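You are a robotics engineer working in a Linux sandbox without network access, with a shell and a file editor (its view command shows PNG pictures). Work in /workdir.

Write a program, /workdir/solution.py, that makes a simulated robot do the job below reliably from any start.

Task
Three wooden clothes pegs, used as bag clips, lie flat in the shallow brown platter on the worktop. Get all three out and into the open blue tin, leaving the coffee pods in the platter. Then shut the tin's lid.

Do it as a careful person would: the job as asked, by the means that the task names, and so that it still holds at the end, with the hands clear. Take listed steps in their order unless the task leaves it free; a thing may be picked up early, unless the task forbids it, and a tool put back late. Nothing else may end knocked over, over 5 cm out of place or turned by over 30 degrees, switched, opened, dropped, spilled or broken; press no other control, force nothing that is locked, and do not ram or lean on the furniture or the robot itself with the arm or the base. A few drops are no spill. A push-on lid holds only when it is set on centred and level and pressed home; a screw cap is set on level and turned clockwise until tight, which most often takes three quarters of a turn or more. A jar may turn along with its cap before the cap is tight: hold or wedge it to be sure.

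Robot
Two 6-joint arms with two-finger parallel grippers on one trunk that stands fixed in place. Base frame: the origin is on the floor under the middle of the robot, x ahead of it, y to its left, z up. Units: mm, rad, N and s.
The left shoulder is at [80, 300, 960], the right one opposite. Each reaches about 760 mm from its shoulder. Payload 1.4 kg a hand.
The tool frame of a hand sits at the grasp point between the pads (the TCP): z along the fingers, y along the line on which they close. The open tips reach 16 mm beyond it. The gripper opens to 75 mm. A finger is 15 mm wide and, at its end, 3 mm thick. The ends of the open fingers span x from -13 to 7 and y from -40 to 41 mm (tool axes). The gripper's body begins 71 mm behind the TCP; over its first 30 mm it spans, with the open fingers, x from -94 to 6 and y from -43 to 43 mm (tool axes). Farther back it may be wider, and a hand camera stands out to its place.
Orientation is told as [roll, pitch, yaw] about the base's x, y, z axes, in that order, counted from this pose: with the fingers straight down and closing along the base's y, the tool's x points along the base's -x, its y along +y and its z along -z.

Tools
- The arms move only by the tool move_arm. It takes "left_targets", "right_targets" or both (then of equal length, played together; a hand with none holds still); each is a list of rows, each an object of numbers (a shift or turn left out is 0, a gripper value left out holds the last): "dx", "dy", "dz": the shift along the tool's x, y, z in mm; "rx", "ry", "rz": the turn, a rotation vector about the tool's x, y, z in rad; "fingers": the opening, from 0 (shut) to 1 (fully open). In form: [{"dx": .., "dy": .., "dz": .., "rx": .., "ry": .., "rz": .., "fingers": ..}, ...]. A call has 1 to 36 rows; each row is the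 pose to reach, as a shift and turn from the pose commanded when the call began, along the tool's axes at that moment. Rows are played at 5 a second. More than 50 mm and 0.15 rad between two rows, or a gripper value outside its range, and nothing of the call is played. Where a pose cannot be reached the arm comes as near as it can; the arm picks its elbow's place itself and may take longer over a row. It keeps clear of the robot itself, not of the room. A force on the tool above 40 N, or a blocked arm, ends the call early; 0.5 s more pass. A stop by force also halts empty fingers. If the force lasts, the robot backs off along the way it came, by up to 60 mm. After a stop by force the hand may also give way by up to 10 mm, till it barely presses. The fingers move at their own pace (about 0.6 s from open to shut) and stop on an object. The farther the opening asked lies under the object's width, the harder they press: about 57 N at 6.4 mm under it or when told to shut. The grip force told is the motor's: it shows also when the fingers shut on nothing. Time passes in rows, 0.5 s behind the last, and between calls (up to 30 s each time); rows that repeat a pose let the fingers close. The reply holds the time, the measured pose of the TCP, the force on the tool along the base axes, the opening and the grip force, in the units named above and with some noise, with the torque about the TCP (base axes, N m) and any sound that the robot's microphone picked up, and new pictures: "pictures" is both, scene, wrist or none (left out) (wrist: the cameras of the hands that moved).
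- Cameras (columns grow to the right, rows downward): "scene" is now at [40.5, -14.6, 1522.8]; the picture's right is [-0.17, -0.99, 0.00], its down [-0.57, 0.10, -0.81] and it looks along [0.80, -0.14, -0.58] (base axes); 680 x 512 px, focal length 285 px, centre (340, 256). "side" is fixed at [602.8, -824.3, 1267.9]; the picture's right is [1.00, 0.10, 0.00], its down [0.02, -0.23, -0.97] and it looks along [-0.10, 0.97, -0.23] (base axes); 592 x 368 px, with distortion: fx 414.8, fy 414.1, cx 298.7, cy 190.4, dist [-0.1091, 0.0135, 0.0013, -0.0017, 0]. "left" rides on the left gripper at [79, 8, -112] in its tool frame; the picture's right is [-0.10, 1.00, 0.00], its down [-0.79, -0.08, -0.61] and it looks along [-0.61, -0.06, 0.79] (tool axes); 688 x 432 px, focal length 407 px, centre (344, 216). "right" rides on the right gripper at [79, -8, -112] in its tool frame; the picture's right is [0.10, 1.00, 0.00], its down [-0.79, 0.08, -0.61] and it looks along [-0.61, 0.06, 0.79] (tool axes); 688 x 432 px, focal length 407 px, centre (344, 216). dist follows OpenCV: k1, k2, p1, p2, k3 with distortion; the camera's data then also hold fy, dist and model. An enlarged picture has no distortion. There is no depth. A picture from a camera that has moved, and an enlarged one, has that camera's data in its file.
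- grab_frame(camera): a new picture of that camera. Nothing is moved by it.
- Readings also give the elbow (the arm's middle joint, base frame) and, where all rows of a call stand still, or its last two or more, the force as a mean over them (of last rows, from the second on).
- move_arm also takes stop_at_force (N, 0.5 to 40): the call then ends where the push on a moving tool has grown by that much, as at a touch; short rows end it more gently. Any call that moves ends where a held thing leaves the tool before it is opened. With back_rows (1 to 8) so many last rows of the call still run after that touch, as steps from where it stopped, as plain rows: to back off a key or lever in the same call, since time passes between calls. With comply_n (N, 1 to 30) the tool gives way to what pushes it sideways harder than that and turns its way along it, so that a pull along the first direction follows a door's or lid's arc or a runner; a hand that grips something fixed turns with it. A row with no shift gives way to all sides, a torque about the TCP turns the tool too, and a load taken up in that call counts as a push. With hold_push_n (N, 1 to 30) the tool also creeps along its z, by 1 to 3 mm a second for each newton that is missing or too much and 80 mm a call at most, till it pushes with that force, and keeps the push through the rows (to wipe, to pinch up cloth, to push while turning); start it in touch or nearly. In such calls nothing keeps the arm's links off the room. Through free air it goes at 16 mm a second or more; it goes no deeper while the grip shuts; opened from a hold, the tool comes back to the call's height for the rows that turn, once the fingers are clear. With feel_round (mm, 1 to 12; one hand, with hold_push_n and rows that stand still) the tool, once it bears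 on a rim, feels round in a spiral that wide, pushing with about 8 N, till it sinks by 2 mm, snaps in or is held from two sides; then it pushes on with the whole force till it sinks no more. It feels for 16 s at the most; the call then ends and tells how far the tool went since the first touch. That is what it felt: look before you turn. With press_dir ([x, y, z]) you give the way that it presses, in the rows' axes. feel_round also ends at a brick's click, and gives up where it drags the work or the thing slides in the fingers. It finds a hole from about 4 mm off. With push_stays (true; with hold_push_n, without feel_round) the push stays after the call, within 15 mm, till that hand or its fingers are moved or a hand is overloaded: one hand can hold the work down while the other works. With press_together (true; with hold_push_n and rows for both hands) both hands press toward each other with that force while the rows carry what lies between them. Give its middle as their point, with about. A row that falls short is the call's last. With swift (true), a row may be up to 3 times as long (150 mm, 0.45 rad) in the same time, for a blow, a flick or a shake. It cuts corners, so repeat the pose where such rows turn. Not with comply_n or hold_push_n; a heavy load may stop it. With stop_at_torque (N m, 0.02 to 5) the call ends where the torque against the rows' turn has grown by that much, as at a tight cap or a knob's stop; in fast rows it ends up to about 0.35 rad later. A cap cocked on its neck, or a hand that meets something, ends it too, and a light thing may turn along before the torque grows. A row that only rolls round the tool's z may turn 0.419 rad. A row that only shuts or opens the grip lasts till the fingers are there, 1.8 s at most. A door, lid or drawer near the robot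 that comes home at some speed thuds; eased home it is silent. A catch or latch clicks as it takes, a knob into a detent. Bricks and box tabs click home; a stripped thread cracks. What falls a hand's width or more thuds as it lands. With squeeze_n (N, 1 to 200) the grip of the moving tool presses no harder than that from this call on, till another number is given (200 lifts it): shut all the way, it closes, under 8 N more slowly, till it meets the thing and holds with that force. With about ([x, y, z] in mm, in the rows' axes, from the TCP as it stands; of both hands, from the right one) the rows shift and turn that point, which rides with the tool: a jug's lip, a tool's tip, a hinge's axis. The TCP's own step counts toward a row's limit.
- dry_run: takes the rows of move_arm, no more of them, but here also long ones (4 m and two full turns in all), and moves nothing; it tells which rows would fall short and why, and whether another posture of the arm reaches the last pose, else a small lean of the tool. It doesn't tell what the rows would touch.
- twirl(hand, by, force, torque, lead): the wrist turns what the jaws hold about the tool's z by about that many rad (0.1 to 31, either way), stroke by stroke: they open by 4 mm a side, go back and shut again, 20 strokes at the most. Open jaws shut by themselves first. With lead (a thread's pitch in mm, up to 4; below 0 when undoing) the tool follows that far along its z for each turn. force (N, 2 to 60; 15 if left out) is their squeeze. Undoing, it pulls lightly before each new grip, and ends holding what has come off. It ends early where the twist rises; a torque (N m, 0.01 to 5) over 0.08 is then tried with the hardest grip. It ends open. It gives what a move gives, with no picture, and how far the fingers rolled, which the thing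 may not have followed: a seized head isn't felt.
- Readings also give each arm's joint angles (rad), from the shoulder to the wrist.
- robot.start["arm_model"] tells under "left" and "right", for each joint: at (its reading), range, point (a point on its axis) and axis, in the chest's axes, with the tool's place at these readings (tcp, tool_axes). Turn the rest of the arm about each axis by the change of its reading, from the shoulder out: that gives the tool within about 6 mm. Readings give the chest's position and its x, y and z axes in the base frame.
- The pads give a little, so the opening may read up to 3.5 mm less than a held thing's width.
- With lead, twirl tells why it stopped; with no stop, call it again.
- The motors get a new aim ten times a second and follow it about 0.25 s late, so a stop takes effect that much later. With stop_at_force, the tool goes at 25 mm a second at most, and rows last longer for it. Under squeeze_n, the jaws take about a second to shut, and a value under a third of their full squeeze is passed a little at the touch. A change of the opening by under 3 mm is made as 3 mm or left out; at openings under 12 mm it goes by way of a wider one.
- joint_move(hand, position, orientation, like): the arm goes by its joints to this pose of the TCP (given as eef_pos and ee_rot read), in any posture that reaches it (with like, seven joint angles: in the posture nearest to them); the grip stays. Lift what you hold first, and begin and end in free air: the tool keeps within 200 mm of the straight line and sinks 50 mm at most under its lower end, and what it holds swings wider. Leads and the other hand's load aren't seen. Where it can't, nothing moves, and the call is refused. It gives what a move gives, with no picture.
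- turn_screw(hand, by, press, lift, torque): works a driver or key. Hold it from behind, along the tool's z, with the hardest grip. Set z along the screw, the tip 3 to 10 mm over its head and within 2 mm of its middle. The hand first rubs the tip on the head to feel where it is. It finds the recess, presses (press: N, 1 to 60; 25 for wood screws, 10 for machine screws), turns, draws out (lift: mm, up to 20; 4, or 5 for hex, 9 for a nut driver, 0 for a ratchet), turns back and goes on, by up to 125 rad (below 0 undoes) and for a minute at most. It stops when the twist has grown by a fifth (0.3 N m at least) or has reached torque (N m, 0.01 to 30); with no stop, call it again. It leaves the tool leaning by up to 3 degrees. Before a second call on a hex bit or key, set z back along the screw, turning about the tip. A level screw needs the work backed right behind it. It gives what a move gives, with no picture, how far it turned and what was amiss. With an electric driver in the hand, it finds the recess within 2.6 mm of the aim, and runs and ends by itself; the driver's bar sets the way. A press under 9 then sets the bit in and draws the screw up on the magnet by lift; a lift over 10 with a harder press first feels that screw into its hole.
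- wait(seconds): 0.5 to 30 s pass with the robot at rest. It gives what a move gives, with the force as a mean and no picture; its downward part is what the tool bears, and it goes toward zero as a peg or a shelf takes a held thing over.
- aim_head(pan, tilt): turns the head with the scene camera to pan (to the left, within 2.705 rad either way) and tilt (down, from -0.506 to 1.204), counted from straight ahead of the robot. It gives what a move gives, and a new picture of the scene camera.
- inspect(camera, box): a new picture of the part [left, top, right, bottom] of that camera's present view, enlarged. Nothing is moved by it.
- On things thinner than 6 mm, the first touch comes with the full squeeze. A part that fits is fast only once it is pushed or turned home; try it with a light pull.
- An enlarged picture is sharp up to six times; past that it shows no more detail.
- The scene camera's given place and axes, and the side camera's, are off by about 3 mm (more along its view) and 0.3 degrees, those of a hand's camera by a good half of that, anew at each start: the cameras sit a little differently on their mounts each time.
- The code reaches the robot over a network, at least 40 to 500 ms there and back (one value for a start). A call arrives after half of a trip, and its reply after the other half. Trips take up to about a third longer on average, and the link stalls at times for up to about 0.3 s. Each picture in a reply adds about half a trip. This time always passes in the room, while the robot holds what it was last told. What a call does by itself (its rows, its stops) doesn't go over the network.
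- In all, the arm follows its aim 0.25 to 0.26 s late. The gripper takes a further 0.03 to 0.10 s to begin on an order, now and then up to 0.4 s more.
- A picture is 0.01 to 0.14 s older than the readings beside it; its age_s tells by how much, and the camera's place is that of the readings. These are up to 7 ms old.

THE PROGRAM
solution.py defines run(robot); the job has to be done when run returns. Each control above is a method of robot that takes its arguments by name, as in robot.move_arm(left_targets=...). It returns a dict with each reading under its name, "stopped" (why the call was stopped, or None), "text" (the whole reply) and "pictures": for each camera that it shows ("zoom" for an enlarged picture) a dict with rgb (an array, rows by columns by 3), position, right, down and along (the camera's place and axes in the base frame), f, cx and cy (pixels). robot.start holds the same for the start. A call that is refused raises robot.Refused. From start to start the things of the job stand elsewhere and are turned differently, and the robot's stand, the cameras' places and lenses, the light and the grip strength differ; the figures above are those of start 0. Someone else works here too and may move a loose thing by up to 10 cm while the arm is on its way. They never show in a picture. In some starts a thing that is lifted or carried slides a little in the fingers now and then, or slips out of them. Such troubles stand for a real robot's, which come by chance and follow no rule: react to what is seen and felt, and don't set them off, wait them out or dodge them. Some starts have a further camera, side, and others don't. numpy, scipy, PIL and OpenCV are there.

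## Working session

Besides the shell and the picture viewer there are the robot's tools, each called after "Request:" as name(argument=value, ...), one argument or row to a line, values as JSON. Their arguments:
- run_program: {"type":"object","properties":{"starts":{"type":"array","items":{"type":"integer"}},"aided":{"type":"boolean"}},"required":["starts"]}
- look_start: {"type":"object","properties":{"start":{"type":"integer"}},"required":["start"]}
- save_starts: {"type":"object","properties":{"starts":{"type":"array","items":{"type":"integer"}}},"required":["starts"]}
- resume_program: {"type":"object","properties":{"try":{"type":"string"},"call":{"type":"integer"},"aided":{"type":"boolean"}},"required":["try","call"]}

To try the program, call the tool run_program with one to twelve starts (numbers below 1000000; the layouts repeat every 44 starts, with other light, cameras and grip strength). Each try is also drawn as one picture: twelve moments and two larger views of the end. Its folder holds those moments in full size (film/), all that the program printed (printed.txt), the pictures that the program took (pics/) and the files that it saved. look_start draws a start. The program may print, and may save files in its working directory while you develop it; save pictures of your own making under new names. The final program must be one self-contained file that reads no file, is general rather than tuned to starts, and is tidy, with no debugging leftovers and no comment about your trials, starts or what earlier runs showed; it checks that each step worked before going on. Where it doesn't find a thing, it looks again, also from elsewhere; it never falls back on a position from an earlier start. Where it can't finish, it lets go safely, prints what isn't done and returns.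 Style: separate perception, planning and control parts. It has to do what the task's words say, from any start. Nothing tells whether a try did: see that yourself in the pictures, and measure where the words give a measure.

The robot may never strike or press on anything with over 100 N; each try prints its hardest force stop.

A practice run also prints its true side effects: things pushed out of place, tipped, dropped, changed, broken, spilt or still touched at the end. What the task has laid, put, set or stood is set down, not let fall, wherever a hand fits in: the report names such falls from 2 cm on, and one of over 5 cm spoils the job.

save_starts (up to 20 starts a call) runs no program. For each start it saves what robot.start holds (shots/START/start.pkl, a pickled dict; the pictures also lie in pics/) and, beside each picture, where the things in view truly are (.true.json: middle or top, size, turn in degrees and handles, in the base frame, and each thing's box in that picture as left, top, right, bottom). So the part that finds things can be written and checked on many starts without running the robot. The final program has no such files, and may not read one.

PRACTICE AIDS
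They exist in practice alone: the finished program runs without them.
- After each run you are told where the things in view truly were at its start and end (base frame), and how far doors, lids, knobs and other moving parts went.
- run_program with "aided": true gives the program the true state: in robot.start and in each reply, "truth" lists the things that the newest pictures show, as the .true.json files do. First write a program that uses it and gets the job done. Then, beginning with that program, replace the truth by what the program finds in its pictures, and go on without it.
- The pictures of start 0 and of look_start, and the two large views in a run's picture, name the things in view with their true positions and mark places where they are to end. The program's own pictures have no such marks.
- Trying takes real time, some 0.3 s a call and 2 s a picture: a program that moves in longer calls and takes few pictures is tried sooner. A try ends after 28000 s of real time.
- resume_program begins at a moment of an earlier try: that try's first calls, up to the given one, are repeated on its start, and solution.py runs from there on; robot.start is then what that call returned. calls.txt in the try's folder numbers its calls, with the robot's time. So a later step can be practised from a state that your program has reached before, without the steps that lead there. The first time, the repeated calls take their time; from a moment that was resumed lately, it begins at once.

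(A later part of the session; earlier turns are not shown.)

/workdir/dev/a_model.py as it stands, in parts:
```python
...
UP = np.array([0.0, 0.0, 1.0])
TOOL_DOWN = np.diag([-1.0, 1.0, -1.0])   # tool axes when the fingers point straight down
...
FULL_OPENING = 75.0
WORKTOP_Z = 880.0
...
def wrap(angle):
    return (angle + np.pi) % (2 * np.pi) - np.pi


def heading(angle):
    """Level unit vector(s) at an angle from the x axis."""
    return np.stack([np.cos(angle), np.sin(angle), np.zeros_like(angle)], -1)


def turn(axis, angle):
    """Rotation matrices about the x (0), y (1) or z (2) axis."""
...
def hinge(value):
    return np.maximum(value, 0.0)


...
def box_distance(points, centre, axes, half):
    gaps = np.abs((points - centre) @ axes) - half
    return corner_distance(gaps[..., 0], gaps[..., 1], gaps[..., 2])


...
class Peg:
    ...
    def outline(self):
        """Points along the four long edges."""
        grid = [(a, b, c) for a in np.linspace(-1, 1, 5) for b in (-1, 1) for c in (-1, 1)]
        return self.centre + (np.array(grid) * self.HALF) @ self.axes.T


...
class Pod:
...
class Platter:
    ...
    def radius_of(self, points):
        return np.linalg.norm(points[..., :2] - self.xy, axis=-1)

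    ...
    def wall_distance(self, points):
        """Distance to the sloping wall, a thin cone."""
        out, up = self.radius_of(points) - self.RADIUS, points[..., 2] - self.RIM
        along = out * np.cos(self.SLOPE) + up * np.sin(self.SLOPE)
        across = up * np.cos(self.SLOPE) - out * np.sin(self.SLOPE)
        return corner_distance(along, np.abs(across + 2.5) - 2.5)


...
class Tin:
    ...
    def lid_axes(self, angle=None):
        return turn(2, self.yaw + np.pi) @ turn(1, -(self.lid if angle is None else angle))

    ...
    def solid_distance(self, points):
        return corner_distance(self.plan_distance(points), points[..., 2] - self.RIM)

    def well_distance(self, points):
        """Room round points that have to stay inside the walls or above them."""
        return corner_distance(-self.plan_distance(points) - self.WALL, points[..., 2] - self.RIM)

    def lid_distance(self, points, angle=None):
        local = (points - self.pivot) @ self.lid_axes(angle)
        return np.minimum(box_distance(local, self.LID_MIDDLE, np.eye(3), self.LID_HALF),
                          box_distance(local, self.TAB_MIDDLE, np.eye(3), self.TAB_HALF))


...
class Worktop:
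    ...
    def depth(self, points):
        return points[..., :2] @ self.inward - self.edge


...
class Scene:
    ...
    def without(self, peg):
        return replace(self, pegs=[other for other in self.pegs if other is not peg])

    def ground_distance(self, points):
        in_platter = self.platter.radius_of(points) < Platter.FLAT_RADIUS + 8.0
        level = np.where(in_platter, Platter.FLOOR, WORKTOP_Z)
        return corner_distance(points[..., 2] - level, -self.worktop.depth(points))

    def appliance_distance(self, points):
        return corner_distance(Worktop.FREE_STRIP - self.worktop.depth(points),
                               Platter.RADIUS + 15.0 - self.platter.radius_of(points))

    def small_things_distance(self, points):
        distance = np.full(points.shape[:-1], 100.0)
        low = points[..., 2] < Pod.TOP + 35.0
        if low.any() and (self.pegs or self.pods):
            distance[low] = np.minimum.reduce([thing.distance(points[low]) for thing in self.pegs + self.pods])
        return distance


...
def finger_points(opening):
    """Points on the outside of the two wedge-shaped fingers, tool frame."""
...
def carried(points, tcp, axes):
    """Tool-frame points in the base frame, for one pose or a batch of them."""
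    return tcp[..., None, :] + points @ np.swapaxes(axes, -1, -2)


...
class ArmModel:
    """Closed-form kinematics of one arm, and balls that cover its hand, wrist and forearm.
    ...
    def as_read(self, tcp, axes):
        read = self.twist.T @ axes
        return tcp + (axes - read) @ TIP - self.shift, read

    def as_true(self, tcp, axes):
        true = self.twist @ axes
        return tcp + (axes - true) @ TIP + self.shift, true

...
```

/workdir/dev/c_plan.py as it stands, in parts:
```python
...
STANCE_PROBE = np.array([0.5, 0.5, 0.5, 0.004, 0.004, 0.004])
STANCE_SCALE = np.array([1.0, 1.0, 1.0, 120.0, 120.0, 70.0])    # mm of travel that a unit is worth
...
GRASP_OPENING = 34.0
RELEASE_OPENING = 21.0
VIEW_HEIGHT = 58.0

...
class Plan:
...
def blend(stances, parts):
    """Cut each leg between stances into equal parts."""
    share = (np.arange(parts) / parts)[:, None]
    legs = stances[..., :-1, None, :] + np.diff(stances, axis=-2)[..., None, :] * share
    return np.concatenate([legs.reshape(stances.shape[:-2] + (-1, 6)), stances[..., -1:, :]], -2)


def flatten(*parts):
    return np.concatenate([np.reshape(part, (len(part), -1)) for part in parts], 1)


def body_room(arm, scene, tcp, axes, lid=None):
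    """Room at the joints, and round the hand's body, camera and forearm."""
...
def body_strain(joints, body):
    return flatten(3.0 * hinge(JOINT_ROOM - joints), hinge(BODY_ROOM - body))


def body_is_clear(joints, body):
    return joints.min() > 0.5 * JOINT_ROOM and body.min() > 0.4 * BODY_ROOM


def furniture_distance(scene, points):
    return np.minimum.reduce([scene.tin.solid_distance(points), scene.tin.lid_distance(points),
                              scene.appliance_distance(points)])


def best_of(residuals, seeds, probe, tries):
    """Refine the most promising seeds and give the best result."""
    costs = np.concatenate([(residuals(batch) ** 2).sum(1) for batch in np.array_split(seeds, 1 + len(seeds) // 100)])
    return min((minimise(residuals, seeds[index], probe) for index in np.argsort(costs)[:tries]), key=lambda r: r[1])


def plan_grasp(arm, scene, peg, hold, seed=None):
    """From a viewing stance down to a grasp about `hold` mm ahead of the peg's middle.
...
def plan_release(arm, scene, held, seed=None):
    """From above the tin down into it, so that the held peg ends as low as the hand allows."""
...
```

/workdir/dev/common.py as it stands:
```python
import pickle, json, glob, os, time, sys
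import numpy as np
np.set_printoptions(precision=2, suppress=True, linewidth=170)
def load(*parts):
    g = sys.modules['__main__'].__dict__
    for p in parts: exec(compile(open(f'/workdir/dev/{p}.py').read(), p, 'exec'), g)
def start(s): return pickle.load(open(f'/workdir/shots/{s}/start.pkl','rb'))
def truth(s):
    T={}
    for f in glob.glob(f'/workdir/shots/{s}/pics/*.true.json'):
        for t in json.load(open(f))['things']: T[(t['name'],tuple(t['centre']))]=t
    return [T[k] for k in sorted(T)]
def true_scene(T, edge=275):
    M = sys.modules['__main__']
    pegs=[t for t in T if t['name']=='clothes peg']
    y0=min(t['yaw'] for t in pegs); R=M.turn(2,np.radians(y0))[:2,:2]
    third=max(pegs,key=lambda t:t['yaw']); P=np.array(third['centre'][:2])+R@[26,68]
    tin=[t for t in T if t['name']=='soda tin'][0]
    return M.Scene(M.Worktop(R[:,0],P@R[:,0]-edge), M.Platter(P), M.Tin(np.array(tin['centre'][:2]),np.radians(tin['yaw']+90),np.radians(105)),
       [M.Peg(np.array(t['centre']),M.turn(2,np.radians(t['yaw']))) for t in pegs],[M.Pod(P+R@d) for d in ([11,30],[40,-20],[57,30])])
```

```bash
cd /workdir; cat >> dev/c_plan.py <<'E'
def plan_transit(arm, scene, begin, end, opening, held=None):
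    """A path through free air by way of two stances; a held peg stays over the worktop."""
    points = finger_points(opening)
    if held is not None:
        points = np.vstack([points, held.outline()])

    def stances(x):
        ends = np.broadcast_to(np.array([begin, end]), (len(x), 2, 6))
        return np.concatenate([ends[:, :1], x.reshape(-1, 2, 6), ends[:, 1:]], 1)

    def rooms(path):
        tcp, axes = arm.pose(path)
        outer = carried(points, tcp, axes)
        return (*body_room(arm, scene, tcp, axes),
                np.minimum.reduce([furniture_distance(scene, outer), scene.ground_distance(outer),
                                   scene.platter.wall_distance(outer), scene.small_things_distance(outer)]))

    def residuals(x):
        keys = stances(x)
        path = blend(keys, 6)[:, 1:-1]
        joints, body, outer = rooms(path)
        overhang = hinge(50.0 - scene.worktop.depth(path)) * (held is not None)
        return flatten(body_strain(joints, body - 10.0), hinge(24.0 - outer), 0.1 * overhang,
                       hinge(200.0 - np.linalg.norm(path[..., :2] - arm.base[:2], axis=-1)),
                       0.03 * np.diff(keys, axis=1) * STANCE_SCALE)

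    straight = blend(np.array([begin, end]), 3)[1:3]
    random = np.random.default_rng(0)
    detours = random.normal(size=(160, 1, 6)) * (70, 70, 0, 0.2, 0.2, 0.3) + random.normal(size=(160, 2, 6)) * (40, 40, 0, 0, 0, 0)
    detours[..., 2:4] += random.uniform(size=(160, 1, 1)) * (170.0, 0.5)
    seeds = np.concatenate([straight[None], straight + detours]).reshape(-1, 12)
    x, cost = best_of(residuals, seeds, np.tile(STANCE_PROBE, 2), 3)
    keys = stances(x[None])[0]
    sound = all(room.min() > min(least, room[[0, -1]].min() - 2.0)
                for room, least in zip(rooms(blend(keys, 20)), (5.0, 8.0, 8.0)))
    return Plan(keys, cost, sound, held)


def rest_stance(arm):
    """Drawn back beside the trunk, out of the head camera's view of the worktop."""
    return np.array([*(arm.base[:2] + (200.0, arm.side * 110.0)), WORKTOP_Z + 150.0, 0.35, 0.0, 0.0])


E
cat > dev/d_hand.py <<'E'
# =============================================================================
# Control
# =============================================================================

class Setback(Exception):
    """A step did not work out; the job looks again and tries anew."""


class Hand:
    """Moves one arm along stances, and keeps track of the pose it has been told."""

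    ROW_KEYS = ("dx", "dy", "dz", "rx", "ry", "rz")

    def __init__(self, robot, name):
        self.robot, self.name = robot, name
        self.arm = ArmModel(robot.start, name)
        self.reply = robot.start
        self.told = self.reading()
        self.trim = np.zeros(3)     # added to the aim against the soft joints' lag
        self.sounds = ""

    def reading(self):
        axes = Rotation.from_euler("xyz", self.reply[self.name + "_ee_rot"]).as_matrix() @ TOOL_DOWN
        return np.array(self.reply[self.name + "_eef_pos"], float), axes

    @property
    def pose(self):
        return self.arm.as_true(*self.reading())

    @property
    def stance(self):
        return self.arm.stance(*self.pose)

    @property
    def opening(self):
        return self.reply[self.name + "_grip_width"]

    @property
    def force(self):
        return np.array(self.reply[self.name + "_force"], float)

    def call(self, rows, **options):
        """Play rows; tells whether they all ran."""
        self.reply = self.robot.move_arm(**{self.name + "_targets": rows}, **options)
        self.sounds += " ".join(line for line in self.reply["text"].splitlines() if line.startswith("heard"))
        return not self.reply["stopped"] and "out of reach" not in self.reply["text"]

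    def play(self, poses, dwell=0, opening=None, **options):
        """Go through poses as the motors read them, one a row; tells whether it got to the end."""
        poses = poses + poses[-1:] * dwell
        for first in range(0, len(poses), 36):
            chunk, (tcp, axes) = poses[first:first + 36], self.told
            rows = [dict(zip(self.ROW_KEYS, map(float, (*((p - tcp) @ axes), *Rotation.from_matrix(axes.T @ a).as_rotvec()))))
                    for p, a in chunk]
            if opening is not None:
                for row in rows:
                    row["fingers"] = opening / FULL_OPENING
            if not self.call(rows, **options):
                self.told, self.trim = self.reading(), np.zeros(3)
                return False
            self.told = chunk[-1]
        return True

    def follow(self, stances, step=25.0, **options):
        """Go through stances in rows of about `step` mm; tells whether it got to the end."""
        tcp, axes = self.told
        keys = np.vstack([self.arm.stance(*self.arm.as_true(tcp - self.trim, axes)), stances])
        fine = blend(keys, 40)
        tcps, frames = self.arm.as_read(*self.arm.pose(fine))
        turns = Rotation.from_matrix(frames[1:] @ np.swapaxes(frames[:-1], 1, 2)).magnitude()
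        lengths = np.maximum(np.linalg.norm(np.diff(tcps, axis=0), axis=1) / step, turns / min(0.12, step / 180.0))
        along = np.append(0.0, np.cumsum(lengths + 1e-9))
        marks = np.linspace(0.0, along[-1], int(np.ceil(along[-1])) + 1)[1:]
        rows = np.column_stack([np.interp(marks, along, column) for column in fine.T])
        tcps, frames = self.arm.as_read(*self.arm.pose(rows))
        return self.play(list(zip(tcps + self.trim, frames)), **options)

    def nudge(self, shift, step=5.0, **options):
        """Shift the aim without turning the hand."""
        tcp, axes = self.told
        count = max(1, int(np.ceil(np.linalg.norm(shift) / step)))
        self.trim = self.trim + shift
        return self.play([(tcp + np.asarray(shift) * (k + 1) / count, axes) for k in range(count)], **options)

    def settle(self, tip, tolerance=1.5, axes=(1.0, 1.0, 1.0), rounds=3):
        """Trim the aim till the fingertips are at a place, along the chosen base axes."""
        for _ in range(rounds):
            error = (tip[:3] - self.stance[:3]) * axes
            if np.linalg.norm(error) < tolerance:
                return
            self.nudge(np.clip(error, -8.0, 8.0), dwell=1)

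    def relax(self):
        """Have the next move take the trim out of the aim."""
        self.trim = np.zeros(3)

    def grip(self, opening, squeeze=200.0):
        self.call([{"fingers": opening / FULL_OPENING}] * 3, squeeze_n=squeeze)

    def touch_down(self, height, doubt=12.0):
        """Sink till the fingertips stop following, about at a height; tells whether they met something."""
        stalled = 0
        for _ in range(16):
            before = self.stance[2]
            stride = float(np.clip(before - height - 4.0, 4.0, 12.0))
            if before < height - doubt or not self.nudge(-stride * UP, step=4.0, dwell=1):
                return False
            stalled = stalled + 1 if before - self.stance[2] < 1.0 else 0
            if stalled >= (1 if self.stance[2] < height + 5.0 else 2) and self.stance[2] < height + doubt or stalled > 4:
                return self.stance[2] < height + doubt
        return False


E
cat > dev/x_truth.py <<'E'
import pickle, io, contextlib
np.set_printoptions(precision=1, suppress=True, linewidth=170)
def true_scene(T, edge=275):
    pegs=[t for t in T if t['name']=='clothes peg']
    y0=min(t['yaw'] for t in pegs); R=turn(2,np.radians(y0))[:2,:2]
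    third=max(pegs,key=lambda t:t['yaw']); P=np.array(third['centre'][:2])+R@[26,68]
    tin=[t for t in T if t['name']=='soda tin'][0]
    return Scene(Worktop(R[:,0],P@R[:,0]-edge), Platter(P), Tin(np.array(tin['centre'][:2]),np.radians(tin['yaw']+90),np.radians(105)),
       [Peg(np.array(t['centre']),turn(2,np.radians(t['yaw']))) for t in pegs],[Pod(P+R@d) for d in ([11,30],[40,-20],[57,30])])
def run(robot):
    buf = io.StringIO(); S = {}
    try:
        with contextlib.redirect_stdout(buf): main(robot, S)
    finally:
        open('log.txt','w').write(buf.getvalue()); pickle.dump(S, open('ex.pkl','wb'))
def brief(r, *names):
    return [(t['centre'], t.get('yaw'), t.get('tilt'), t.get('now')) for t in r['truth'] if t['name'] in names]
def zoom(robot, cam, P, half):
    d = np.asarray(P, float) - cam['position']; z = d @ cam['along']; r = half*cam['f']/z
    u = (cam['cx'] + cam['f']*(d @ cam['right'])/z, cam['cy'] + cam['f']*(d @ cam['down'])/z)
    x = robot.inspect(camera='scene', box=[int(u[0]-r*4/3), int(u[1]-r), int(u[0]+r*4/3), int(u[1]+r)])
    x['pictures']['zoom']['truth'] = x['truth']; return x['pictures']['zoom']
def snap(H):
    r = H.robot.grab_frame(camera=H.name); c = r['pictures'][H.name]
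    c.update(pose=H.reading(), w=H.opening, truth=r['truth'], hand=H.name); return c
def travel(H, sc, goal, opening, held=None):
    H.relax(); p = plan_transit(H.arm, sc, H.stance, goal, opening if held is not None else max(opening,H.opening), held)
    ok = H.follow(p.stances[1:], opening=None if held is not None else opening)
    if not (ok and p.sound): print('  travel', p.sound, round(p.cost), ok, H.reply['stopped'], H.stance-goal)
E
cat > dev/x_main.py <<'E'
def main(robot, S):
    sc = true_scene(robot.start['truth'])
    hands = [Hand(robot, n) for n in ('left','right')]
    for H in hands: travel(H, sc, rest_stance(H.arm), 34.0)
    cam = S['scene'] = robot.aim_head(pan=float(np.arctan2(sc.platter.xy[1]+60, sc.platter.xy[0])), tilt=0.85)['pictures']['scene']
    S['ztin'] = zoom(robot, cam, [*sc.tin.xy, 990], 150)
    for k in range(3):
        S[f'zplat{k}'] = zoom(robot, cam, [*sc.platter.xy, 890], 150)
        opts = []
        for peg in sc.pegs:
            for H in hands:
                for hold in (-19,0,19):
                    g = plan_grasp(H.arm, sc, peg, hold)
                    if g.sound:
                        r = plan_release(H.arm, sc, g.held); opts.append((g.cost+r.cost, peg, H, g, r))
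        if not opts: break
        c, peg, H, g, r = min(opts, key=lambda o:o[0])
        print('peg', peg.centre, H.name, round(g.cost), round(r.cost), 'drop', round(r.drop), 'low', round(r.dbg[0]))
        travel(H, sc, g.stances[0], GRASP_OPENING); H.settle(g.stances[0])
        S[f'view{k}'] = snap(H)
        mid = g.stances[0]*0.35+g.stances[1]*0.65
        H.follow([mid], step=8); H.settle(mid, axes=(1,1,0)); S[f'mid{k}'] = snap(H)
        H.follow([g.stances[1]+[0,0,10,0,0,0]], step=5)
        t = H.touch_down(g.stances[1][2]); print('  touch', t, H.stance[:3]-g.stances[1][:3], 'trim', H.trim, H.force); S[f'low{k}'] = snap(H)
        H.grip(0, 20); print('  width', H.opening)
        sc = sc.without(peg)
        H.relax(); H.follow([g.stances[0]], step=10); S[f'held{k}'] = snap(H); print('  lifted', H.opening, brief(S[f'held{k}'], 'clothes peg'))
        travel(H, sc, r.stances[0], 12, g.held); H.settle(r.stances[0]); S[f'above{k}'] = snap(H); S[f'zabove{k}'] = zoom(robot, cam, [*sc.tin.xy, 990], 150)
        end = r.stances[2] + [0,0,(0,14,28)[k],0,0,0]
        H.follow([r.stances[1], end], step=8); H.settle(end, axes=(0.5,0.5,1)); S[f'in{k}'] = snap(H)
        print('  in', H.opening, H.stance[:3]-end[:3], brief(S[f'in{k}'], 'clothes peg', 'soda tin'))
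        H.grip(RELEASE_OPENING); print('  open', H.opening, H.sounds)
        H.follow(r.stances[1::-1], step=10)
        travel(H, sc, rest_stance(H.arm), 34.0)
        print('  out', brief(zoom(robot, cam, [*sc.tin.xy, 990], 150), 'clothes peg', 'soda tin'))
    S['zend'] = zoom(robot, cam, [*sc.tin.xy, 990], 150)
E
cat dev/a_model.py dev/c_plan.py dev/d_hand.py dev/x_truth.py dev/x_main.py > solution.py
cat > lg.sh <<'E'
#!/bin/bash
cd /workdir; for d in $(ls -dtr runs/* | tail -${1:-1}); do echo "## $d"; cat $d/log.txt | sed -E 's/None, //g; s/, None//g; s/\.0([],])/\1/g; s/ +/ /g' | cut -c1-${2:-220}; done
E
chmod +x lg.sh
```

```text
(no output)
```

Request:
run_program(
  starts=[33,30],
  aided=true,
)

```text
start 33: the program ran to its end; ended at 156 s after 95 calls; force stops 0; side effects: none; picture: runs/007_start33/film.png
truly, at the start (base frame, mm): clothes peg middle [555.0, 45.0, 891.0], turned 0.0 degrees; soda tin middle [396.0, 164.0, 937.0], turned 7.0 degrees; clothes peg middle [552.0, 5.0, 891.0], turned 0.0 degrees; clothes peg middle [584.0, -48.0, 891.0], turned 8.0 degrees; soda tin lid middle [388.0, 224.0, 1040.0], turned to 105.0 degrees (shut 0.0, open 105.0); sink left door middle [375.0, -328.0, 494.0], turned to 0.0 degrees (shut 0.0, open 105.0); baking cupboard door middle [375.0, 362.0, 494.0], turned to 0.0 degrees (shut 0.0, open 105.0); coffee pod middle [621.0, 50.0, 897.0], turned 0.0 degrees; coffee jug middle [651.0, 462.0, 1010.0], turned 150.0 degrees; cutlery drawer middle [550.0, 12.0, 728.0], slid to 0.0 (shut 0.0, open 368.0); platter middle [610.0, 20.0, 899.0], turned 0.0 degrees; wooden board middle [710.0, -215.0, 887.0], turned -3.0 degrees; coffee pod middle [667.0, 50.0, 897.0], turned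 0.0 degrees
truly, at the end (base frame, mm): clothes peg middle [391.0, 172.0, 889.0], turned 12.0 degrees; soda tin middle [394.0, 166.0, 937.0], turned 5.0 degrees; clothes peg middle [389.0, 174.0, 899.0], turned 3.0 degrees; clothes peg middle [392.0, 152.0, 889.0], turned 3.0 degrees; soda tin lid middle [388.0, 226.0, 1040.0], turned to 105.0 degrees (shut 0.0, open 105.0); coffee maker switch middle [596.0, 410.0, 898.0], turned to -10.0 degrees (shut -10.0, open 10.0); coffee jug middle [651.0, 462.0, 1010.0], turned 150.0 degrees
truly, parts that move: soda tin lid turns from 0 (shut) to 105 (open) degrees: 105 at the start, 104.9 to 105 on the way, 105 at the end; sink left door turns from 0 (shut) to 105 (open) degrees: 0 at the start, 0 to 0 on the way, 0 at the end; baking cupboard door turns from 0 (shut) to 105 (open) degrees: 0 at the start, 0 to 0 on the way, 0 at the end; cutlery drawer slides from 0 (shut) to 368 (open) mm: 0 at the start, 0 to 0 on the way, 0 at the end; coffee maker switch turns from -10 (shut) to 10 (open) degrees: -10 at the start, -10 to -10 on the way, -10 at the end; pod machine lid turns from 0 (shut) to 100 (open) degrees: -0 at the start, -0 to -0 on the way, -0 at the end; kettle lid turns from 0 (shut) to 82 (open) degrees: -0 at the start, -0 to -0 on the way, -0 at the end

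start 30: the program ran to its end; ended at 158 s after 101 calls; force stops 0; side effects: none; picture: runs/007_start30/film.png
truly, at the start (base frame, mm): clothes peg middle [605.0, -5.0, 891.0], turned 0.0 degrees; soda tin middle [424.0, 36.0, 937.0], turned -1.0 degrees; clothes peg middle [602.0, -45.0, 891.0], turned 0.0 degrees; clothes peg middle [634.0, -98.0, 891.0], turned 8.0 degrees; soda tin lid middle [425.0, 97.0, 1040.0], turned to 105.0 degrees (shut 0.0, open 105.0); coffee maker switch middle [646.0, 360.0, 898.0], turned to -10.0 degrees (shut -10.0, open 10.0); baking cupboard door middle [425.0, 312.0, 494.0], turned to 0.0 degrees (shut 0.0, open 105.0); sink left door middle [425.0, -378.0, 494.0], turned to 0.0 degrees (shut 0.0, open 105.0); cutlery drawer middle [600.0, -38.0, 728.0], slid to 0.0 (shut 0.0, open 368.0); coffee jug middle [701.0, 412.0, 1010.0], turned 150.0 degrees; platter middle [660.0, -30.0, 899.0], turned 0.0 degrees
truly, at the end (base frame, mm): clothes peg middle [420.0, 51.0, 889.0], turned 0.0 degrees; soda tin middle [423.0, 35.0, 937.0], turned 0.0 degrees; clothes peg middle [417.0, 27.0, 889.0], turned 4.0 degrees; clothes peg middle [415.0, 67.0, 890.0], turned 2.0 degrees; soda tin lid middle [423.0, 95.0, 1040.0], turned to 105.0 degrees (shut 0.0, open 105.0); coffee maker switch middle [646.0, 360.0, 898.0], turned to -10.0 degrees (shut -10.0, open 10.0)
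truly, parts that move: soda tin lid turns from 0 (shut) to 105 (open) degrees: 105 at the start, 105 to 105 on the way, 105 at the end; coffee maker switch turns from -10 (shut) to 10 (open) degrees: -10 at the start, -10 to -10 on the way, -10 at the end; baking cupboard door turns from 0 (shut) to 105 (open) degrees: 0 at the start, 0 to 0 on the way, 0 at the end; sink left door turns from 0 (shut) to 105 (open) degrees: 0 at the start, 0 to 0 on the way, 0 at the end; cutlery drawer slides from 0 (shut) to 368 (open) mm: 0 at the start, 0 to 0 on the way, 0 at the end; pod machine lid turns from 0 (shut) to 100 (open) degrees: -0 at the start, -0 to -0 on the way, -0 at the end; kettle lid turns from 0 (shut) to 82 (open) degrees: -0 at the start, -0 to -0 on the way, -0 at the end
```

```bash
cd /workdir; ./lg.sh 2
```

```text
## runs/007_start30
peg [602. -45. 891.] left 1 44 drop 24 low 5
 touch True [ 5.5 -3.1 -5.6] trim [ 1.2 1.5 -28.7] [ 3.6 -5. 2.5]
 width 11.6
 lifted 11.6 [([604, -5, 891], 0, 0), ([576, -48, 940], 2, 2), ([633, -98, 891], 8, 0)]
 in 11.6 [-0.7 -0.7 -1.8] [([604, -5, 891], 0, 0), ([424, 36, 937], -1, 0), ([423, 32, 911], -1, 35), ([633, -98, 891], 8, 0)]
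 open 21.6 
 out [([604, -5, 891], 0, 0), ([423, 34, 937], 0, 0), ([417, 31, 889], 5, 0), ([633, -98, 891], 8, 0)]
peg [605. -5. 891.] left 23 47 drop 25 low 5
 touch True [ 3.6 -2.5 -6.5] trim [ 1.6 0.6 -29.3] [ 2.6 -2.5 1.8]
 width 11.6
 lifted 11.6 [([601, -2, 946], 17, 3), ([417, 31, 889], 5, 0), ([633, -98, 891], 8, 0)]
 in 11.4 [-0.5 -0.5 1.4] [([425, 33, 929], 0, 37), ([423, 34, 937], 0, 0), ([417, 31, 889], 5, 0), ([633, -98, 891], 8, 0)]
 open 21.4 
 out [([417, 38, 899], -39, 0), ([423, 34, 937], 0, 0), ([417, 31, 889], 5, 0), ([633, -98, 891], 8, 0)]
peg [634. -98. 891.] right 0 137 drop 35 low 21
 touch True [ 2.2 1.6 -0.6] trim [ 0.5 -0.9 -25.5] [3.4 1. 3.2]
 width 11.2
 lifted 11.2 [([417, 38, 899], -39, 0), ([417, 31, 889], 5, 0), ([615, -105, 935], 8, 3)]
 in 11.2 [-0.3 1.2 -1. ] [([417, 38, 899], -39, 0), ([423, 34, 937], 0, 0), ([417, 31, 889], 5, 0), ([419, 45, 950], 1, 26)]
 open 21.2 
 out [([420, 51, 889], 0, 0), ([423, 35, 937], 0, 0), ([417, 27, 889], 4, 0), ([415, 67, 890], 2, 90)]
## runs/007_start33
peg [555. 45. 891.] left 0 48 drop 22 low 5
 touch True [ 2. -1.6 6.2] trim [ 0.4 1.8 -20.3] [ 2.4 -3. 7.4]
 width 11.4
 lifted 11.4 [([537, 54, 930], -1, 5), ([552, 5, 891], 0, 0), ([583, -48, 891], 8, 0)]
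 in 11.4 [ 6.4 -1.3 2. ] [([399, 172, 914], 8, 28), ([397, 164, 938], 7, 1), ([552, 5, 891], 0, 0), ([583, -48, 891], 8, 0)]
 open 21.4 
 out [([392, 170, 889], 9, 0), ([394, 166, 937], 5, 0), ([552, 5, 891], 0, 0), ([583, -48, 891], 8, 0)]
peg [552. 5. 891.] left 0 48 drop 22 low 5
 touch True [ 4.7 -1.5 7.3] trim [ -2.9 0.9 -34.8] [-0.3 -1.2 3.9]
 width 11.4
 lifted 11.4 [([392, 170, 889], 9, 0), ([531, 17, 940], 0, 4), ([583, -48, 891], 8, 0)]
 in 11.3 [ 2.3 -1.3 0.6] [([392, 170, 889], 9, 0), ([394, 166, 937], 5, 0), ([390, 171, 926], 8, 32), ([583, -48, 891], 8, 0)]
 open 21.4 
 out [([392, 170, 889], 9, 0), ([394, 166, 937], 5, 0), ([390, 172, 899], 2, 0), ([583, -48, 891], 8, 0)]
peg [584. -48. 891.] left 2 74 drop 31 low 13
 touch True [ 5.2 -3.5 8.8] trim [ -1.5 -0.8 -33.3] [-0.6 -1.4 2.7]
 width 11.4
 lifted 11.4 [([392, 170, 889], 9, 0), ([390, 172, 899], 2, 0), ([551, -39, 940], 4, 4)]
 in 11.2 [ 1.6 -0.8 -0.8] [([392, 170, 889], 9, 0), ([394, 166, 937], 5, 0), ([390, 172, 899], 2, 0), ([386, 169, 950], 9, 33)]
 open 21.2 
 out [([391, 172, 889], 12, 0), ([394, 166, 937], 5, 0), ([389, 174, 899], 3, 0), ([392, 152, 889], 3, 180)]
```

```bash
cd /workdir; cat >> dev/c_plan.py <<'E'
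def plan_shutting(arm, scene):
    """Shut fingertips come up behind the lid and follow its arc down onto the tin.

    Parameters: the wrist's angles at the start, half way and the end, and where the tips touch at the start.
    """
    tin, fingers = scene.tin, finger_points(0.0)
    toes = fingers[:, 2] >= 8.0
    margins = np.minimum(0.2 * (8.0 - fingers[:, 2]), 8.0)
    shares = np.append(0.0, np.linspace(0.0, 1.0, 9))
    angles, frames = tin.lid * (1.0 - shares), tin.lid_axes(tin.lid * (1.0 - shares))
    weights = np.column_stack([np.interp(shares, (0.0, 0.5, 1.0), column) for column in np.eye(3)])
    standoff = np.append(LID_STANDOFF, np.zeros(9))

    def stances(x):
        spot = x[:, None, 9:] + (LID_PRESS_SPOT - x[:, None, 9:]) * shares[:, None]
        local = np.concatenate([spot, np.full(spot.shape[:2] + (1,), Tin.LID_MIDDLE[2] + Tin.LID_HALF[2])], -1)
        rows = np.concatenate([tin.pivot + (frames @ local[..., None])[..., 0], weights @ x[:, :9].reshape(-1, 3, 3)], -1)
        beyond = ((carried(fingers[toes], *arm.pose(rows)) - rows[..., None, :3]) * frames[:, None, :, 2]).sum(-1)
        rows[..., :3] += (standoff - beyond.min(-1))[..., None] * frames[:, :, 2]
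        return rows

    def rooms(x):
        tcp, axes = arm.pose(stances(x))
        points = carried(fingers, tcp, axes)
        behind = box_distance((points - tin.pivot) @ frames, Tin.LID_MIDDLE - 12.0 * UP, np.eye(3), Tin.LID_HALF + 12.0 * UP)
        return (*body_room(arm, scene, tcp, axes, angles), np.minimum(behind, tin.lid_distance(points, angles)),
                np.minimum(tin.solid_distance(points), scene.appliance_distance(points)))

    def residuals(x):
        joints, body, lid, others = rooms(x)
        wrist = x[:, :9].reshape(-1, 3, 3)
        return flatten(body_strain(joints, body), 0.6 * hinge(margins - lid), hinge(margins - others),
                       3.0 * np.diff(wrist, axis=1), 6.0 * wrist[:, 2, 1], 4.0 * (wrist[:, 2, 0] - 0.35), wrist[:, 2, 2],
                       0.25 * (x[:, 9] - 66.0), 0.12 * x[:, 10], hinge(np.abs(x[:, 10]) - 28.0), hinge(50.0 - x[:, 9]))

    seeds = np.array([(pitch, swing, roll, pitch, 0.7 * swing, roll, 0.8 * pitch, 0.4 * swing, roll, 66.0, 0.0)
                      for pitch in (0.3, 0.6, 0.9, 1.2) for swing in np.linspace(-1.2, 1.2, 7)
                      for roll in np.linspace(-1.8, 1.8, 7)])
    x, cost = best_of(residuals, seeds, [0.004] * 9 + [0.5] * 2, 5)
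    joints, body, lid, others = rooms(x[None])
    sound = body_is_clear(joints, body) and lid.min() > -5.0 and others.min() > -2.0
    plan = Plan(stances(x[None])[0], cost, sound)
    plan.__dict__['dbg'] = (x, [r.min() for r in rooms(x[None])])
    return plan


def shifted(scene, name, shift):
    """The scene after the tin, or the platter with all that lies in it, has slid along the worktop."""
    if name == "tin":
        return replace(scene, tin=replace(scene.tin, xy=scene.tin.xy + shift))
    pegs = [replace(peg, centre=peg.centre + np.append(shift, 0.0) * (scene.platter.radius_of(peg.centre) < Platter.RADIUS))
            for peg in scene.pegs]
    return replace(scene, platter=Platter(scene.platter.xy + shift), pegs=pegs, pods=[Pod(pod.xy + shift) for pod in scene.pods])


def wall_hold(scene, name, where):
    """A place on the edge of the tin or platter, the wall's normal there, and the way down the wall."""
    if name == "tin":
        side = np.round(where / (np.pi / 2))
        normal = heading(scene.tin.yaw + side * np.pi / 2)
        edge = (np.append(scene.tin.xy, Tin.RIM) + normal * (Tin.HALF[side.astype(int) % 2] - 1.0)[:, None]
                + np.cross(UP, normal) * 40.0 * (where - side * np.pi / 2)[:, None])
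        return edge, normal, np.broadcast_to(-UP, normal.shape)
    out, sin, cos = heading(where), np.sin(Platter.SLOPE), np.cos(Platter.SLOPE)
    return np.append(scene.platter.xy, Platter.RIM - 2.5) + out * Platter.RADIUS, UP * cos - out * sin, -out * cos - UP * sin


def plan_slide(arm, scene, name, shift):
    """Pinch the wall of the tin or platter and slide it: approach, hold, half way, arrival, retreat.

    Parameters: where round the edge, the fingers' slant along the wall, and which finger is outside.
    """
    fingers = finger_points(WALL_OPENING)
    shares, backs = np.array([0.0, 0.0, 0.5, 1.0, 1.0]), np.array([-24.0, 20.0, 20.0, 20.0, -24.0])
    scenes = [shifted(scene, name, shift * share) for share in shares]

    def poses(x):
        edge, normal, down = wall_hold(scene, name, x[:, 0])
        along = down * np.cos(x[:, 1:2]) + np.cross(normal, down) * np.sin(x[:, 1:2])
        across = normal * np.sign(x[:, 2:3])
        axes = np.stack([np.cross(across, along), across, along], -1)
        way = (along + down) / ((along + down) * down).sum(-1, keepdims=True)
        tips = edge[:, None] + np.append(shift, 0.0) * shares[:, None] + way[:, None] * backs[:, None]
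        axes = np.repeat(axes[:, None], len(shares), 1)
        return tips - axes @ TIP, axes

    def rooms(x):
        tcp, axes = poses(x)
        found = []
        for index, now in enumerate(scenes):
            points = carried(fingers, tcp[:, index], axes[:, index])
            walls = np.maximum(now.tin.solid_distance(points), now.tin.well_distance(points) if name == "tin" else -np.inf)
            found.append((*body_room(arm, now, tcp[:, index], axes[:, index]), np.minimum.reduce([
                walls, now.tin.lid_distance(points), now.platter.wall_distance(points), now.appliance_distance(points),
                now.small_things_distance(points), now.ground_distance(points) + 8.0])))
        return [np.stack(part, 1) for part in zip(*found)]

    def residuals(x):
        joints, body, finger = rooms(x)
        if name == "tin":
            aim = 12.0 * (wrap(4.0 * x[:, 0]) / 4.0) + 50.0 * hinge(np.cos(x[:, 0]) - 0.7)
        else:
            aim = 8.0 * np.sin(x[:, 0] - np.arctan2(shift[1], shift[0]))
        return flatten(body_strain(joints, body), hinge(11.0 - finger), aim, 5.0 * x[:, 1], 40.0 * hinge(np.abs(x[:, 1]) - 0.9))

    places = np.arange(1, 4) * np.pi / 2 if name == "tin" else np.linspace(-np.pi, np.pi, 24, endpoint=False)
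    seeds = np.array([(where, slant, outside) for where in places for slant in np.linspace(-0.9, 0.9, 7) for outside in (-1, 1)])
    x, cost = best_of(residuals, seeds, 0.004, 3)
    joints, body, finger = rooms(x[None])
    tcp, axes = poses(x[None])
    plan = Plan(arm.stance(tcp[0], axes[0]), cost, body_is_clear(joints, body) and finger.min() > 3.0)
    plan.__dict__['dbg'] = (x, [r.min() for r in rooms(x[None])])
    return plan


E
sed -i 's/^VIEW_HEIGHT = 58.0/WALL_OPENING = 34.0\nVIEW_HEIGHT = 58.0\nLID_STANDOFF = 26.0\nLID_PRESS_SPOT = np.array([64.0, 0.0])      # from the hinge, and along it/' dev/c_plan.py
cat > t_lid.py <<'E'
import os; os.environ['OMP_NUM_THREADS']='1'; os.environ['OPENBLAS_NUM_THREADS']='1'
import sys; sys.path.insert(0,'dev')
from common import *
load('a_model','c_plan')
for s in range(44):
    st=start(s); sc=true_scene(truth(s)); t0=time.time()
    P=[(plan_shutting(A,sc),A) for A in (ArmModel(st,h) for h in ('left','right'))]
    p,A=min(P,key=lambda p:p[0].cost); t=plan_transit(A,sc,rest_stance(A),p.stances[0],0)
    if p.cost>25 or not (p.sound and t.sound): print(s,round(np.degrees(wrap(sc.tin.yaw))),A.hand,p.sound,[round(q[0].cost) for q in P],p.dbg[0],np.array(p.dbg[1]),t.sound,f'{time.time()-t0:.1f}s')
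for s,name,shift in [(13,'platter',(-130,0)),(8,'tin',(0,240)),(8,'tin',(0,-240)),(22,'tin',(0,240)),(22,'tin',(0,-240)),(39,'tin',(10,200)),(39,'tin',(10,-200)),(17,'tin',(0,-100)),(17,'tin',(0,100)),(17,'platter',(-60,0))]:
    st=start(s); sc=true_scene(truth(s))
    for h in ('left','right'):
        p=plan_slide(ArmModel(st,h),sc,name,np.array(shift,float)); print(s,name,shift,h,p.sound,round(p.cost),p.dbg[0],np.array(p.dbg[1]),p.stances[1] if p.sound else '')
E
python3 t_lid.py
```

```text
0 0 left True [50, 60] [  1.25  -0.72   1.03   0.93  -0.55   1.62   0.72  -0.13   1.39  84.72 -26.  ] [11.91 48.72 -1.29  8.  ] True 1.2s
13 -43 right True [96, 39] [ 1.27  0.36  1.33  1.15  0.26  1.08  0.96 -0.03  1.23 79.19 22.91] [11.94 54.   -1.4   8.  ] True 1.3s
25 -7 right True [52, 34] [ 1.19  0.48 -0.75  1.03  0.67 -0.86  0.9   0.31 -0.47 78.97 21.96] [12.02 54.   -0.06  8.  ] True 1.3s
27 -36 right True [5060, 19] [  1.38   0.96   1.72   1.1    1.     1.64   0.71   0.27   1.69  62.54 -11.04] [11.95 15.88 -0.02  8.  ] False 1.8s
32 15 left True [27, 57] [ 0.55 -0.86  1.45  0.45 -0.55  1.42  0.45 -0.22  1.21 75.8  -6.85] [11.94 48.54 -1.06  8.  ] True 1.2s
35 0 right True [33, 30] [ 1.23  0.86 -0.67  0.95  0.87 -0.92  0.99  0.21 -0.66 76.1  16.99] [11.96 54.   -0.08  8.  ] True 1.2s
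41 -8 right True [51, 32] [ 1.08  0.48 -0.8   1.01  0.66 -0.82  0.89  0.19 -0.61 78.89 18.04] [11.95 53.38 -0.05  8.  ] True 1.1s
13 platter (-130, 0) left False 21938 [ 3.13 -0.88  1.  ] [-34.99  -3.4   12.35] 
13 platter (-130, 0) right True 0 [-3.14  0.    1.  ] [43.77 42.7  15.76] [ 731.64 -130.    904.41    0.97   -0.21    1.71]
8 tin (0, 240) left False 5418 [ 4.08 -0.8   1.  ] [ 4.69 -4.33  1.74] 
8 tin (0, 240) right False 12115 [ 2.36  1.58 -1.  ] [-17.86 -13.69   2.47] 
8 tin (0, -240) left False 8042 [ 1.29  1.59 -1.  ] [-7.   19.4  -2.97] 
8 tin (0, -240) right False 7447 [ 1.12  0.99 -1.  ] [17.89 -8.35 -1.37] 
22 tin (0, 240) left False 4307 [ 4.13 -0.76  1.  ] [ 4.12 -3.91  4.05] 
22 tin (0, 240) right False 5336 [ 1.31  1.58 -1.  ] [ 2.35 17.62 -1.08] 
22 tin (0, -240) left False 1175 [ 3.84 -1.4   1.  ] [ 9.52 13.07  1.33] 
22 tin (0, -240) right False 8161 [ 2.29  0.86 -1.  ] [ 5.13 -7.63 -0.62] 
39 tin (10, 200) left True 543 [ 1.27  0.38 -1.  ] [10.49  7.05 11.92] [502.49 112.9  975.     0.38  -0.01   0.02]
39 tin (10, 200) right False 17634 [ 2.36  1.56 -1.  ] [-27.09 -11.14   1.97] 
39 tin (10, -200) left False 4326 [ 4.13 -0.77  1.  ] [ 5.21 -3.3   4.13] 
39 tin (10, -200) right True 286 [ 3.61  1.15 -1.  ] [10.84 20.9   5.53] [579.89 164.27 975.     1.12   0.38  -0.18]
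17 tin (0, -100) left False 2614 [ 1.95  0.66 -1.  ] [11.35 -6.86 12.51] 
17 tin (0, -100) right True 18 [ 3.14  0.85 -1.  ] [12.1  46.7  13.14] [568.66  79.6  975.     0.85  -0.06   0.05]
17 tin (0, 100) left True 47 [ 3.3   0.99 -1.  ] [11.73 36.85  9.63] [575.39  83.81 975.     0.72   0.75  -0.66]
17 tin (0, 100) right False 515 [ 3.1  1.1 -1. ] [11.26 36.8   2.52] 
17 platter (-60, 0) left True 2 [-3.22 -0.29  1.  ] [12.   15.93 14.5 ] [ 631.81 -122.76  904.41    1.      0.18    1.27]
17 platter (-60, 0) right True 0 [-3.14  0.    1.  ] [41.09 46.13 15.76] [ 631.64 -130.    904.41    0.96   -0.24    1.73]
```

```bash
cd /workdir; cat > dev/x_main.py <<'E'
def main(robot, S):
    sc = true_scene(robot.start['truth'])
    hands = [Hand(robot, n) for n in ('left','right')]
    for H in hands: travel(H, sc, rest_stance(H.arm), 34.0)
    cam = S['scene'] = robot.aim_head(pan=float(np.arctan2(sc.platter.xy[1]+60, sc.platter.xy[0])), tilt=0.85)['pictures']['scene']
    def state(*n): 
        z = S[f'z{len(S)}'] = zoom(robot, cam, [*(sc.tin.xy+sc.platter.xy)/2, 930], 260); print('   ', brief(z, *n))
    H = hands[1]
    for name, shift in ([('platter',(-130,0))] if sc.platter.xy[0] > 800 else [('tin',(0,-100)),('tin',(0,100)),('tin',(0,-100))]):
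        shift = np.array(shift,float); p = plan_slide(H.arm, sc, name, shift); s = p.stances; n = 'platter' if name=='platter' else 'soda tin'
        travel(H, sc, s[0], WALL_OPENING); H.settle(s[0]); S[f'h{len(S)}'] = snap(H)
        H.follow(s[1:2], step=6); H.settle(s[1]); print('at', H.stance-s[1], H.force); S[f'h{len(S)}'] = snap(H); state(n)
        H.grip(0, 30); print('grip', H.opening, H.stance-s[1], H.force); state(n)
        H.follow(s[2:3], step=6); print('mid', H.opening, H.stance-s[2], H.force); state(n)
        H.follow(s[3:4], step=6); print('end', H.opening, H.stance-s[3], H.force); state(n)
        H.grip(WALL_OPENING); H.follow(s[4:], step=6); sc = shifted(sc, name, shift); state(n, 'clothes peg')
        travel(H, sc, rest_stance(H.arm), 34.0)
    p, H = min(((plan_shutting(H.arm, sc), H) for H in hands), key=lambda o:o[0].cost); s = p.stances
    print(H.name, p.cost, p.sound, s[0])
    H.grip(0, 15); travel(H, sc, s[0], 0.0); H.settle(s[0]); S[f'h{len(S)}'] = snap(H)
    for k in (1,3,5,7,9):
        H.follow(s[max(k-1,1):k+1], step=5); print(k, H.stance[:3]-s[k][:3], H.force, H.sounds); state('soda tin','soda tin lid')
    xy = H.stance[:3].copy()
    for k in range(8):
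        H.nudge(np.clip((xy-H.stance[:3])*[1,1,0],-4,4)-[0,0,7], dwell=1); print('press', H.stance[:3]-s[9][:3], H.trim, H.force, H.sounds)
        if 'click' in H.sounds: break
    state('soda tin','soda tin lid')
    H.relax(); H.follow([s[9]+[0,0,30,0,0,0]], step=8); travel(H, sc, rest_stance(H.arm), 0.0); state('soda tin','soda tin lid')
E
cat dev/a_model.py dev/c_plan.py dev/d_hand.py dev/x_truth.py dev/x_main.py > solution.py
```

```text
(no output)
```

Request:
run_program(
  starts=[13,17],
  aided=true,
)

```text
start 13: the program ran to its end; ended at 86 s after 50 calls; force stops 0; side effects: platter was pushed out of place; picture: runs/008_start13/film.png
truly, at the start (base frame, mm): clothes peg middle [805.0, -105.0, 891.0], turned 0.0 degrees; soda tin middle [629.0, 82.0, 937.0], turned -133.0 degrees; clothes peg middle [802.0, -145.0, 891.0], turned 0.0 degrees; clothes peg middle [834.0, -198.0, 891.0], turned 8.0 degrees; soda tin lid middle [673.0, 40.0, 1040.0], turned to 105.0 degrees (shut 0.0, open 105.0); coffee maker switch middle [846.0, 260.0, 898.0], turned to -10.0 degrees (shut -10.0, open 10.0)
truly, at the end (base frame, mm): clothes peg middle [686.0, -118.0, 891.0], turned -3.0 degrees; soda tin middle [629.0, 82.0, 937.0], turned -133.0 degrees; clothes peg middle [681.0, -158.0, 891.0], turned -3.0 degrees; clothes peg middle [710.0, -212.0, 891.0], turned 5.0 degrees; soda tin lid middle [629.0, 83.0, 1002.0], turned to 2.6 degrees (shut 0.0, open 105.0)
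truly, parts that move: soda tin lid turns from 0 (shut) to 105 (open) degrees: 105 at the start, 2 to 105 on the way, 2.6 at the end; coffee maker switch turns from -10 (shut) to 10 (open) degrees: -10 at the start, -10 to -10 on the way, -10 at the end; cutlery drawer slides from 0 (shut) to 368 (open) mm: 0 at the start, 0 to 0 on the way, 0 at the end; pod machine lid turns from 0 (shut) to 100 (open) degrees: -0 at the start, -0 to -0 on the way, -0 at the end

start 17: the program ran to its end; ended at 152 s after 87 calls; force stops 0; side effects: soda tin was pushed out of place; picture: runs/008_start17/film.png
truly, at the start (base frame, mm): clothes peg middle [705.0, -105.0, 891.0], turned 0.0 degrees; soda tin middle [539.0, 110.0, 937.0], turned 32.0 degrees; clothes peg middle [702.0, -145.0, 891.0], turned 0.0 degrees; clothes peg middle [734.0, -198.0, 891.0], turned 8.0 degrees; soda tin lid middle [507.0, 162.0, 1040.0], turned to 105.0 degrees (shut 0.0, open 105.0); cutlery drawer middle [700.0, -138.0, 728.0], slid to 0.0 (shut 0.0, open 368.0); platter middle [760.0, -130.0, 899.0], turned 0.0 degrees; baking cupboard door middle [525.0, 212.0, 494.0], turned to 0.0 degrees (shut 0.0, open 105.0); coffee pod middle [771.0, -100.0, 897.0], turned 0.0 degrees; coffee pad middle [800.0, 450.0, 899.0], turned 0.0 degrees; coffee jug middle [801.0, 312.0, 1010.0], turned 150.0 degrees; coffee pod middle [800.0, -150.0, 897.0], turned 0.0 degrees; sink left door middle [525.0, -478.0, 494.0], turned to 0.0 degrees (shut 0.0, open 105.0)
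truly, at the end (base frame, mm): clothes peg middle [705.0, -105.0, 891.0], turned 0.0 degrees; soda tin middle [535.0, 31.0, 937.0], turned 30.0 degrees; clothes peg middle [702.0, -145.0, 891.0], turned 0.0 degrees; clothes peg middle [734.0, -198.0, 891.0], turned 8.0 degrees; soda tin lid middle [535.0, 30.0, 1002.0], turned to 2.7 degrees (shut 0.0, open 105.0)
truly, parts that move: soda tin lid turns from 0 (shut) to 105 (open) degrees: 105 at the start, 1.7 to 105 on the way, 2.7 at the end; cutlery drawer slides from 0 (shut) to 368 (open) mm: 0 at the start, 0 to 0 on the way, 0 at the end; baking cupboard door turns from 0 (shut) to 105 (open) degrees: 0 at the start, 0 to 0 on the way, 0 at the end; sink left door turns from 0 (shut) to 105 (open) degrees: 0 at the start, 0 to 0 on the way, 0 at the end; pod machine lid turns from 0 (shut) to 100 (open) degrees: -0 at the start, -0 to -0 on the way, -0 at the end; coffee maker switch turns from -10 (shut) to 10 (open) degrees: -10 at the start, -10 to -10 on the way, -10 at the end
```

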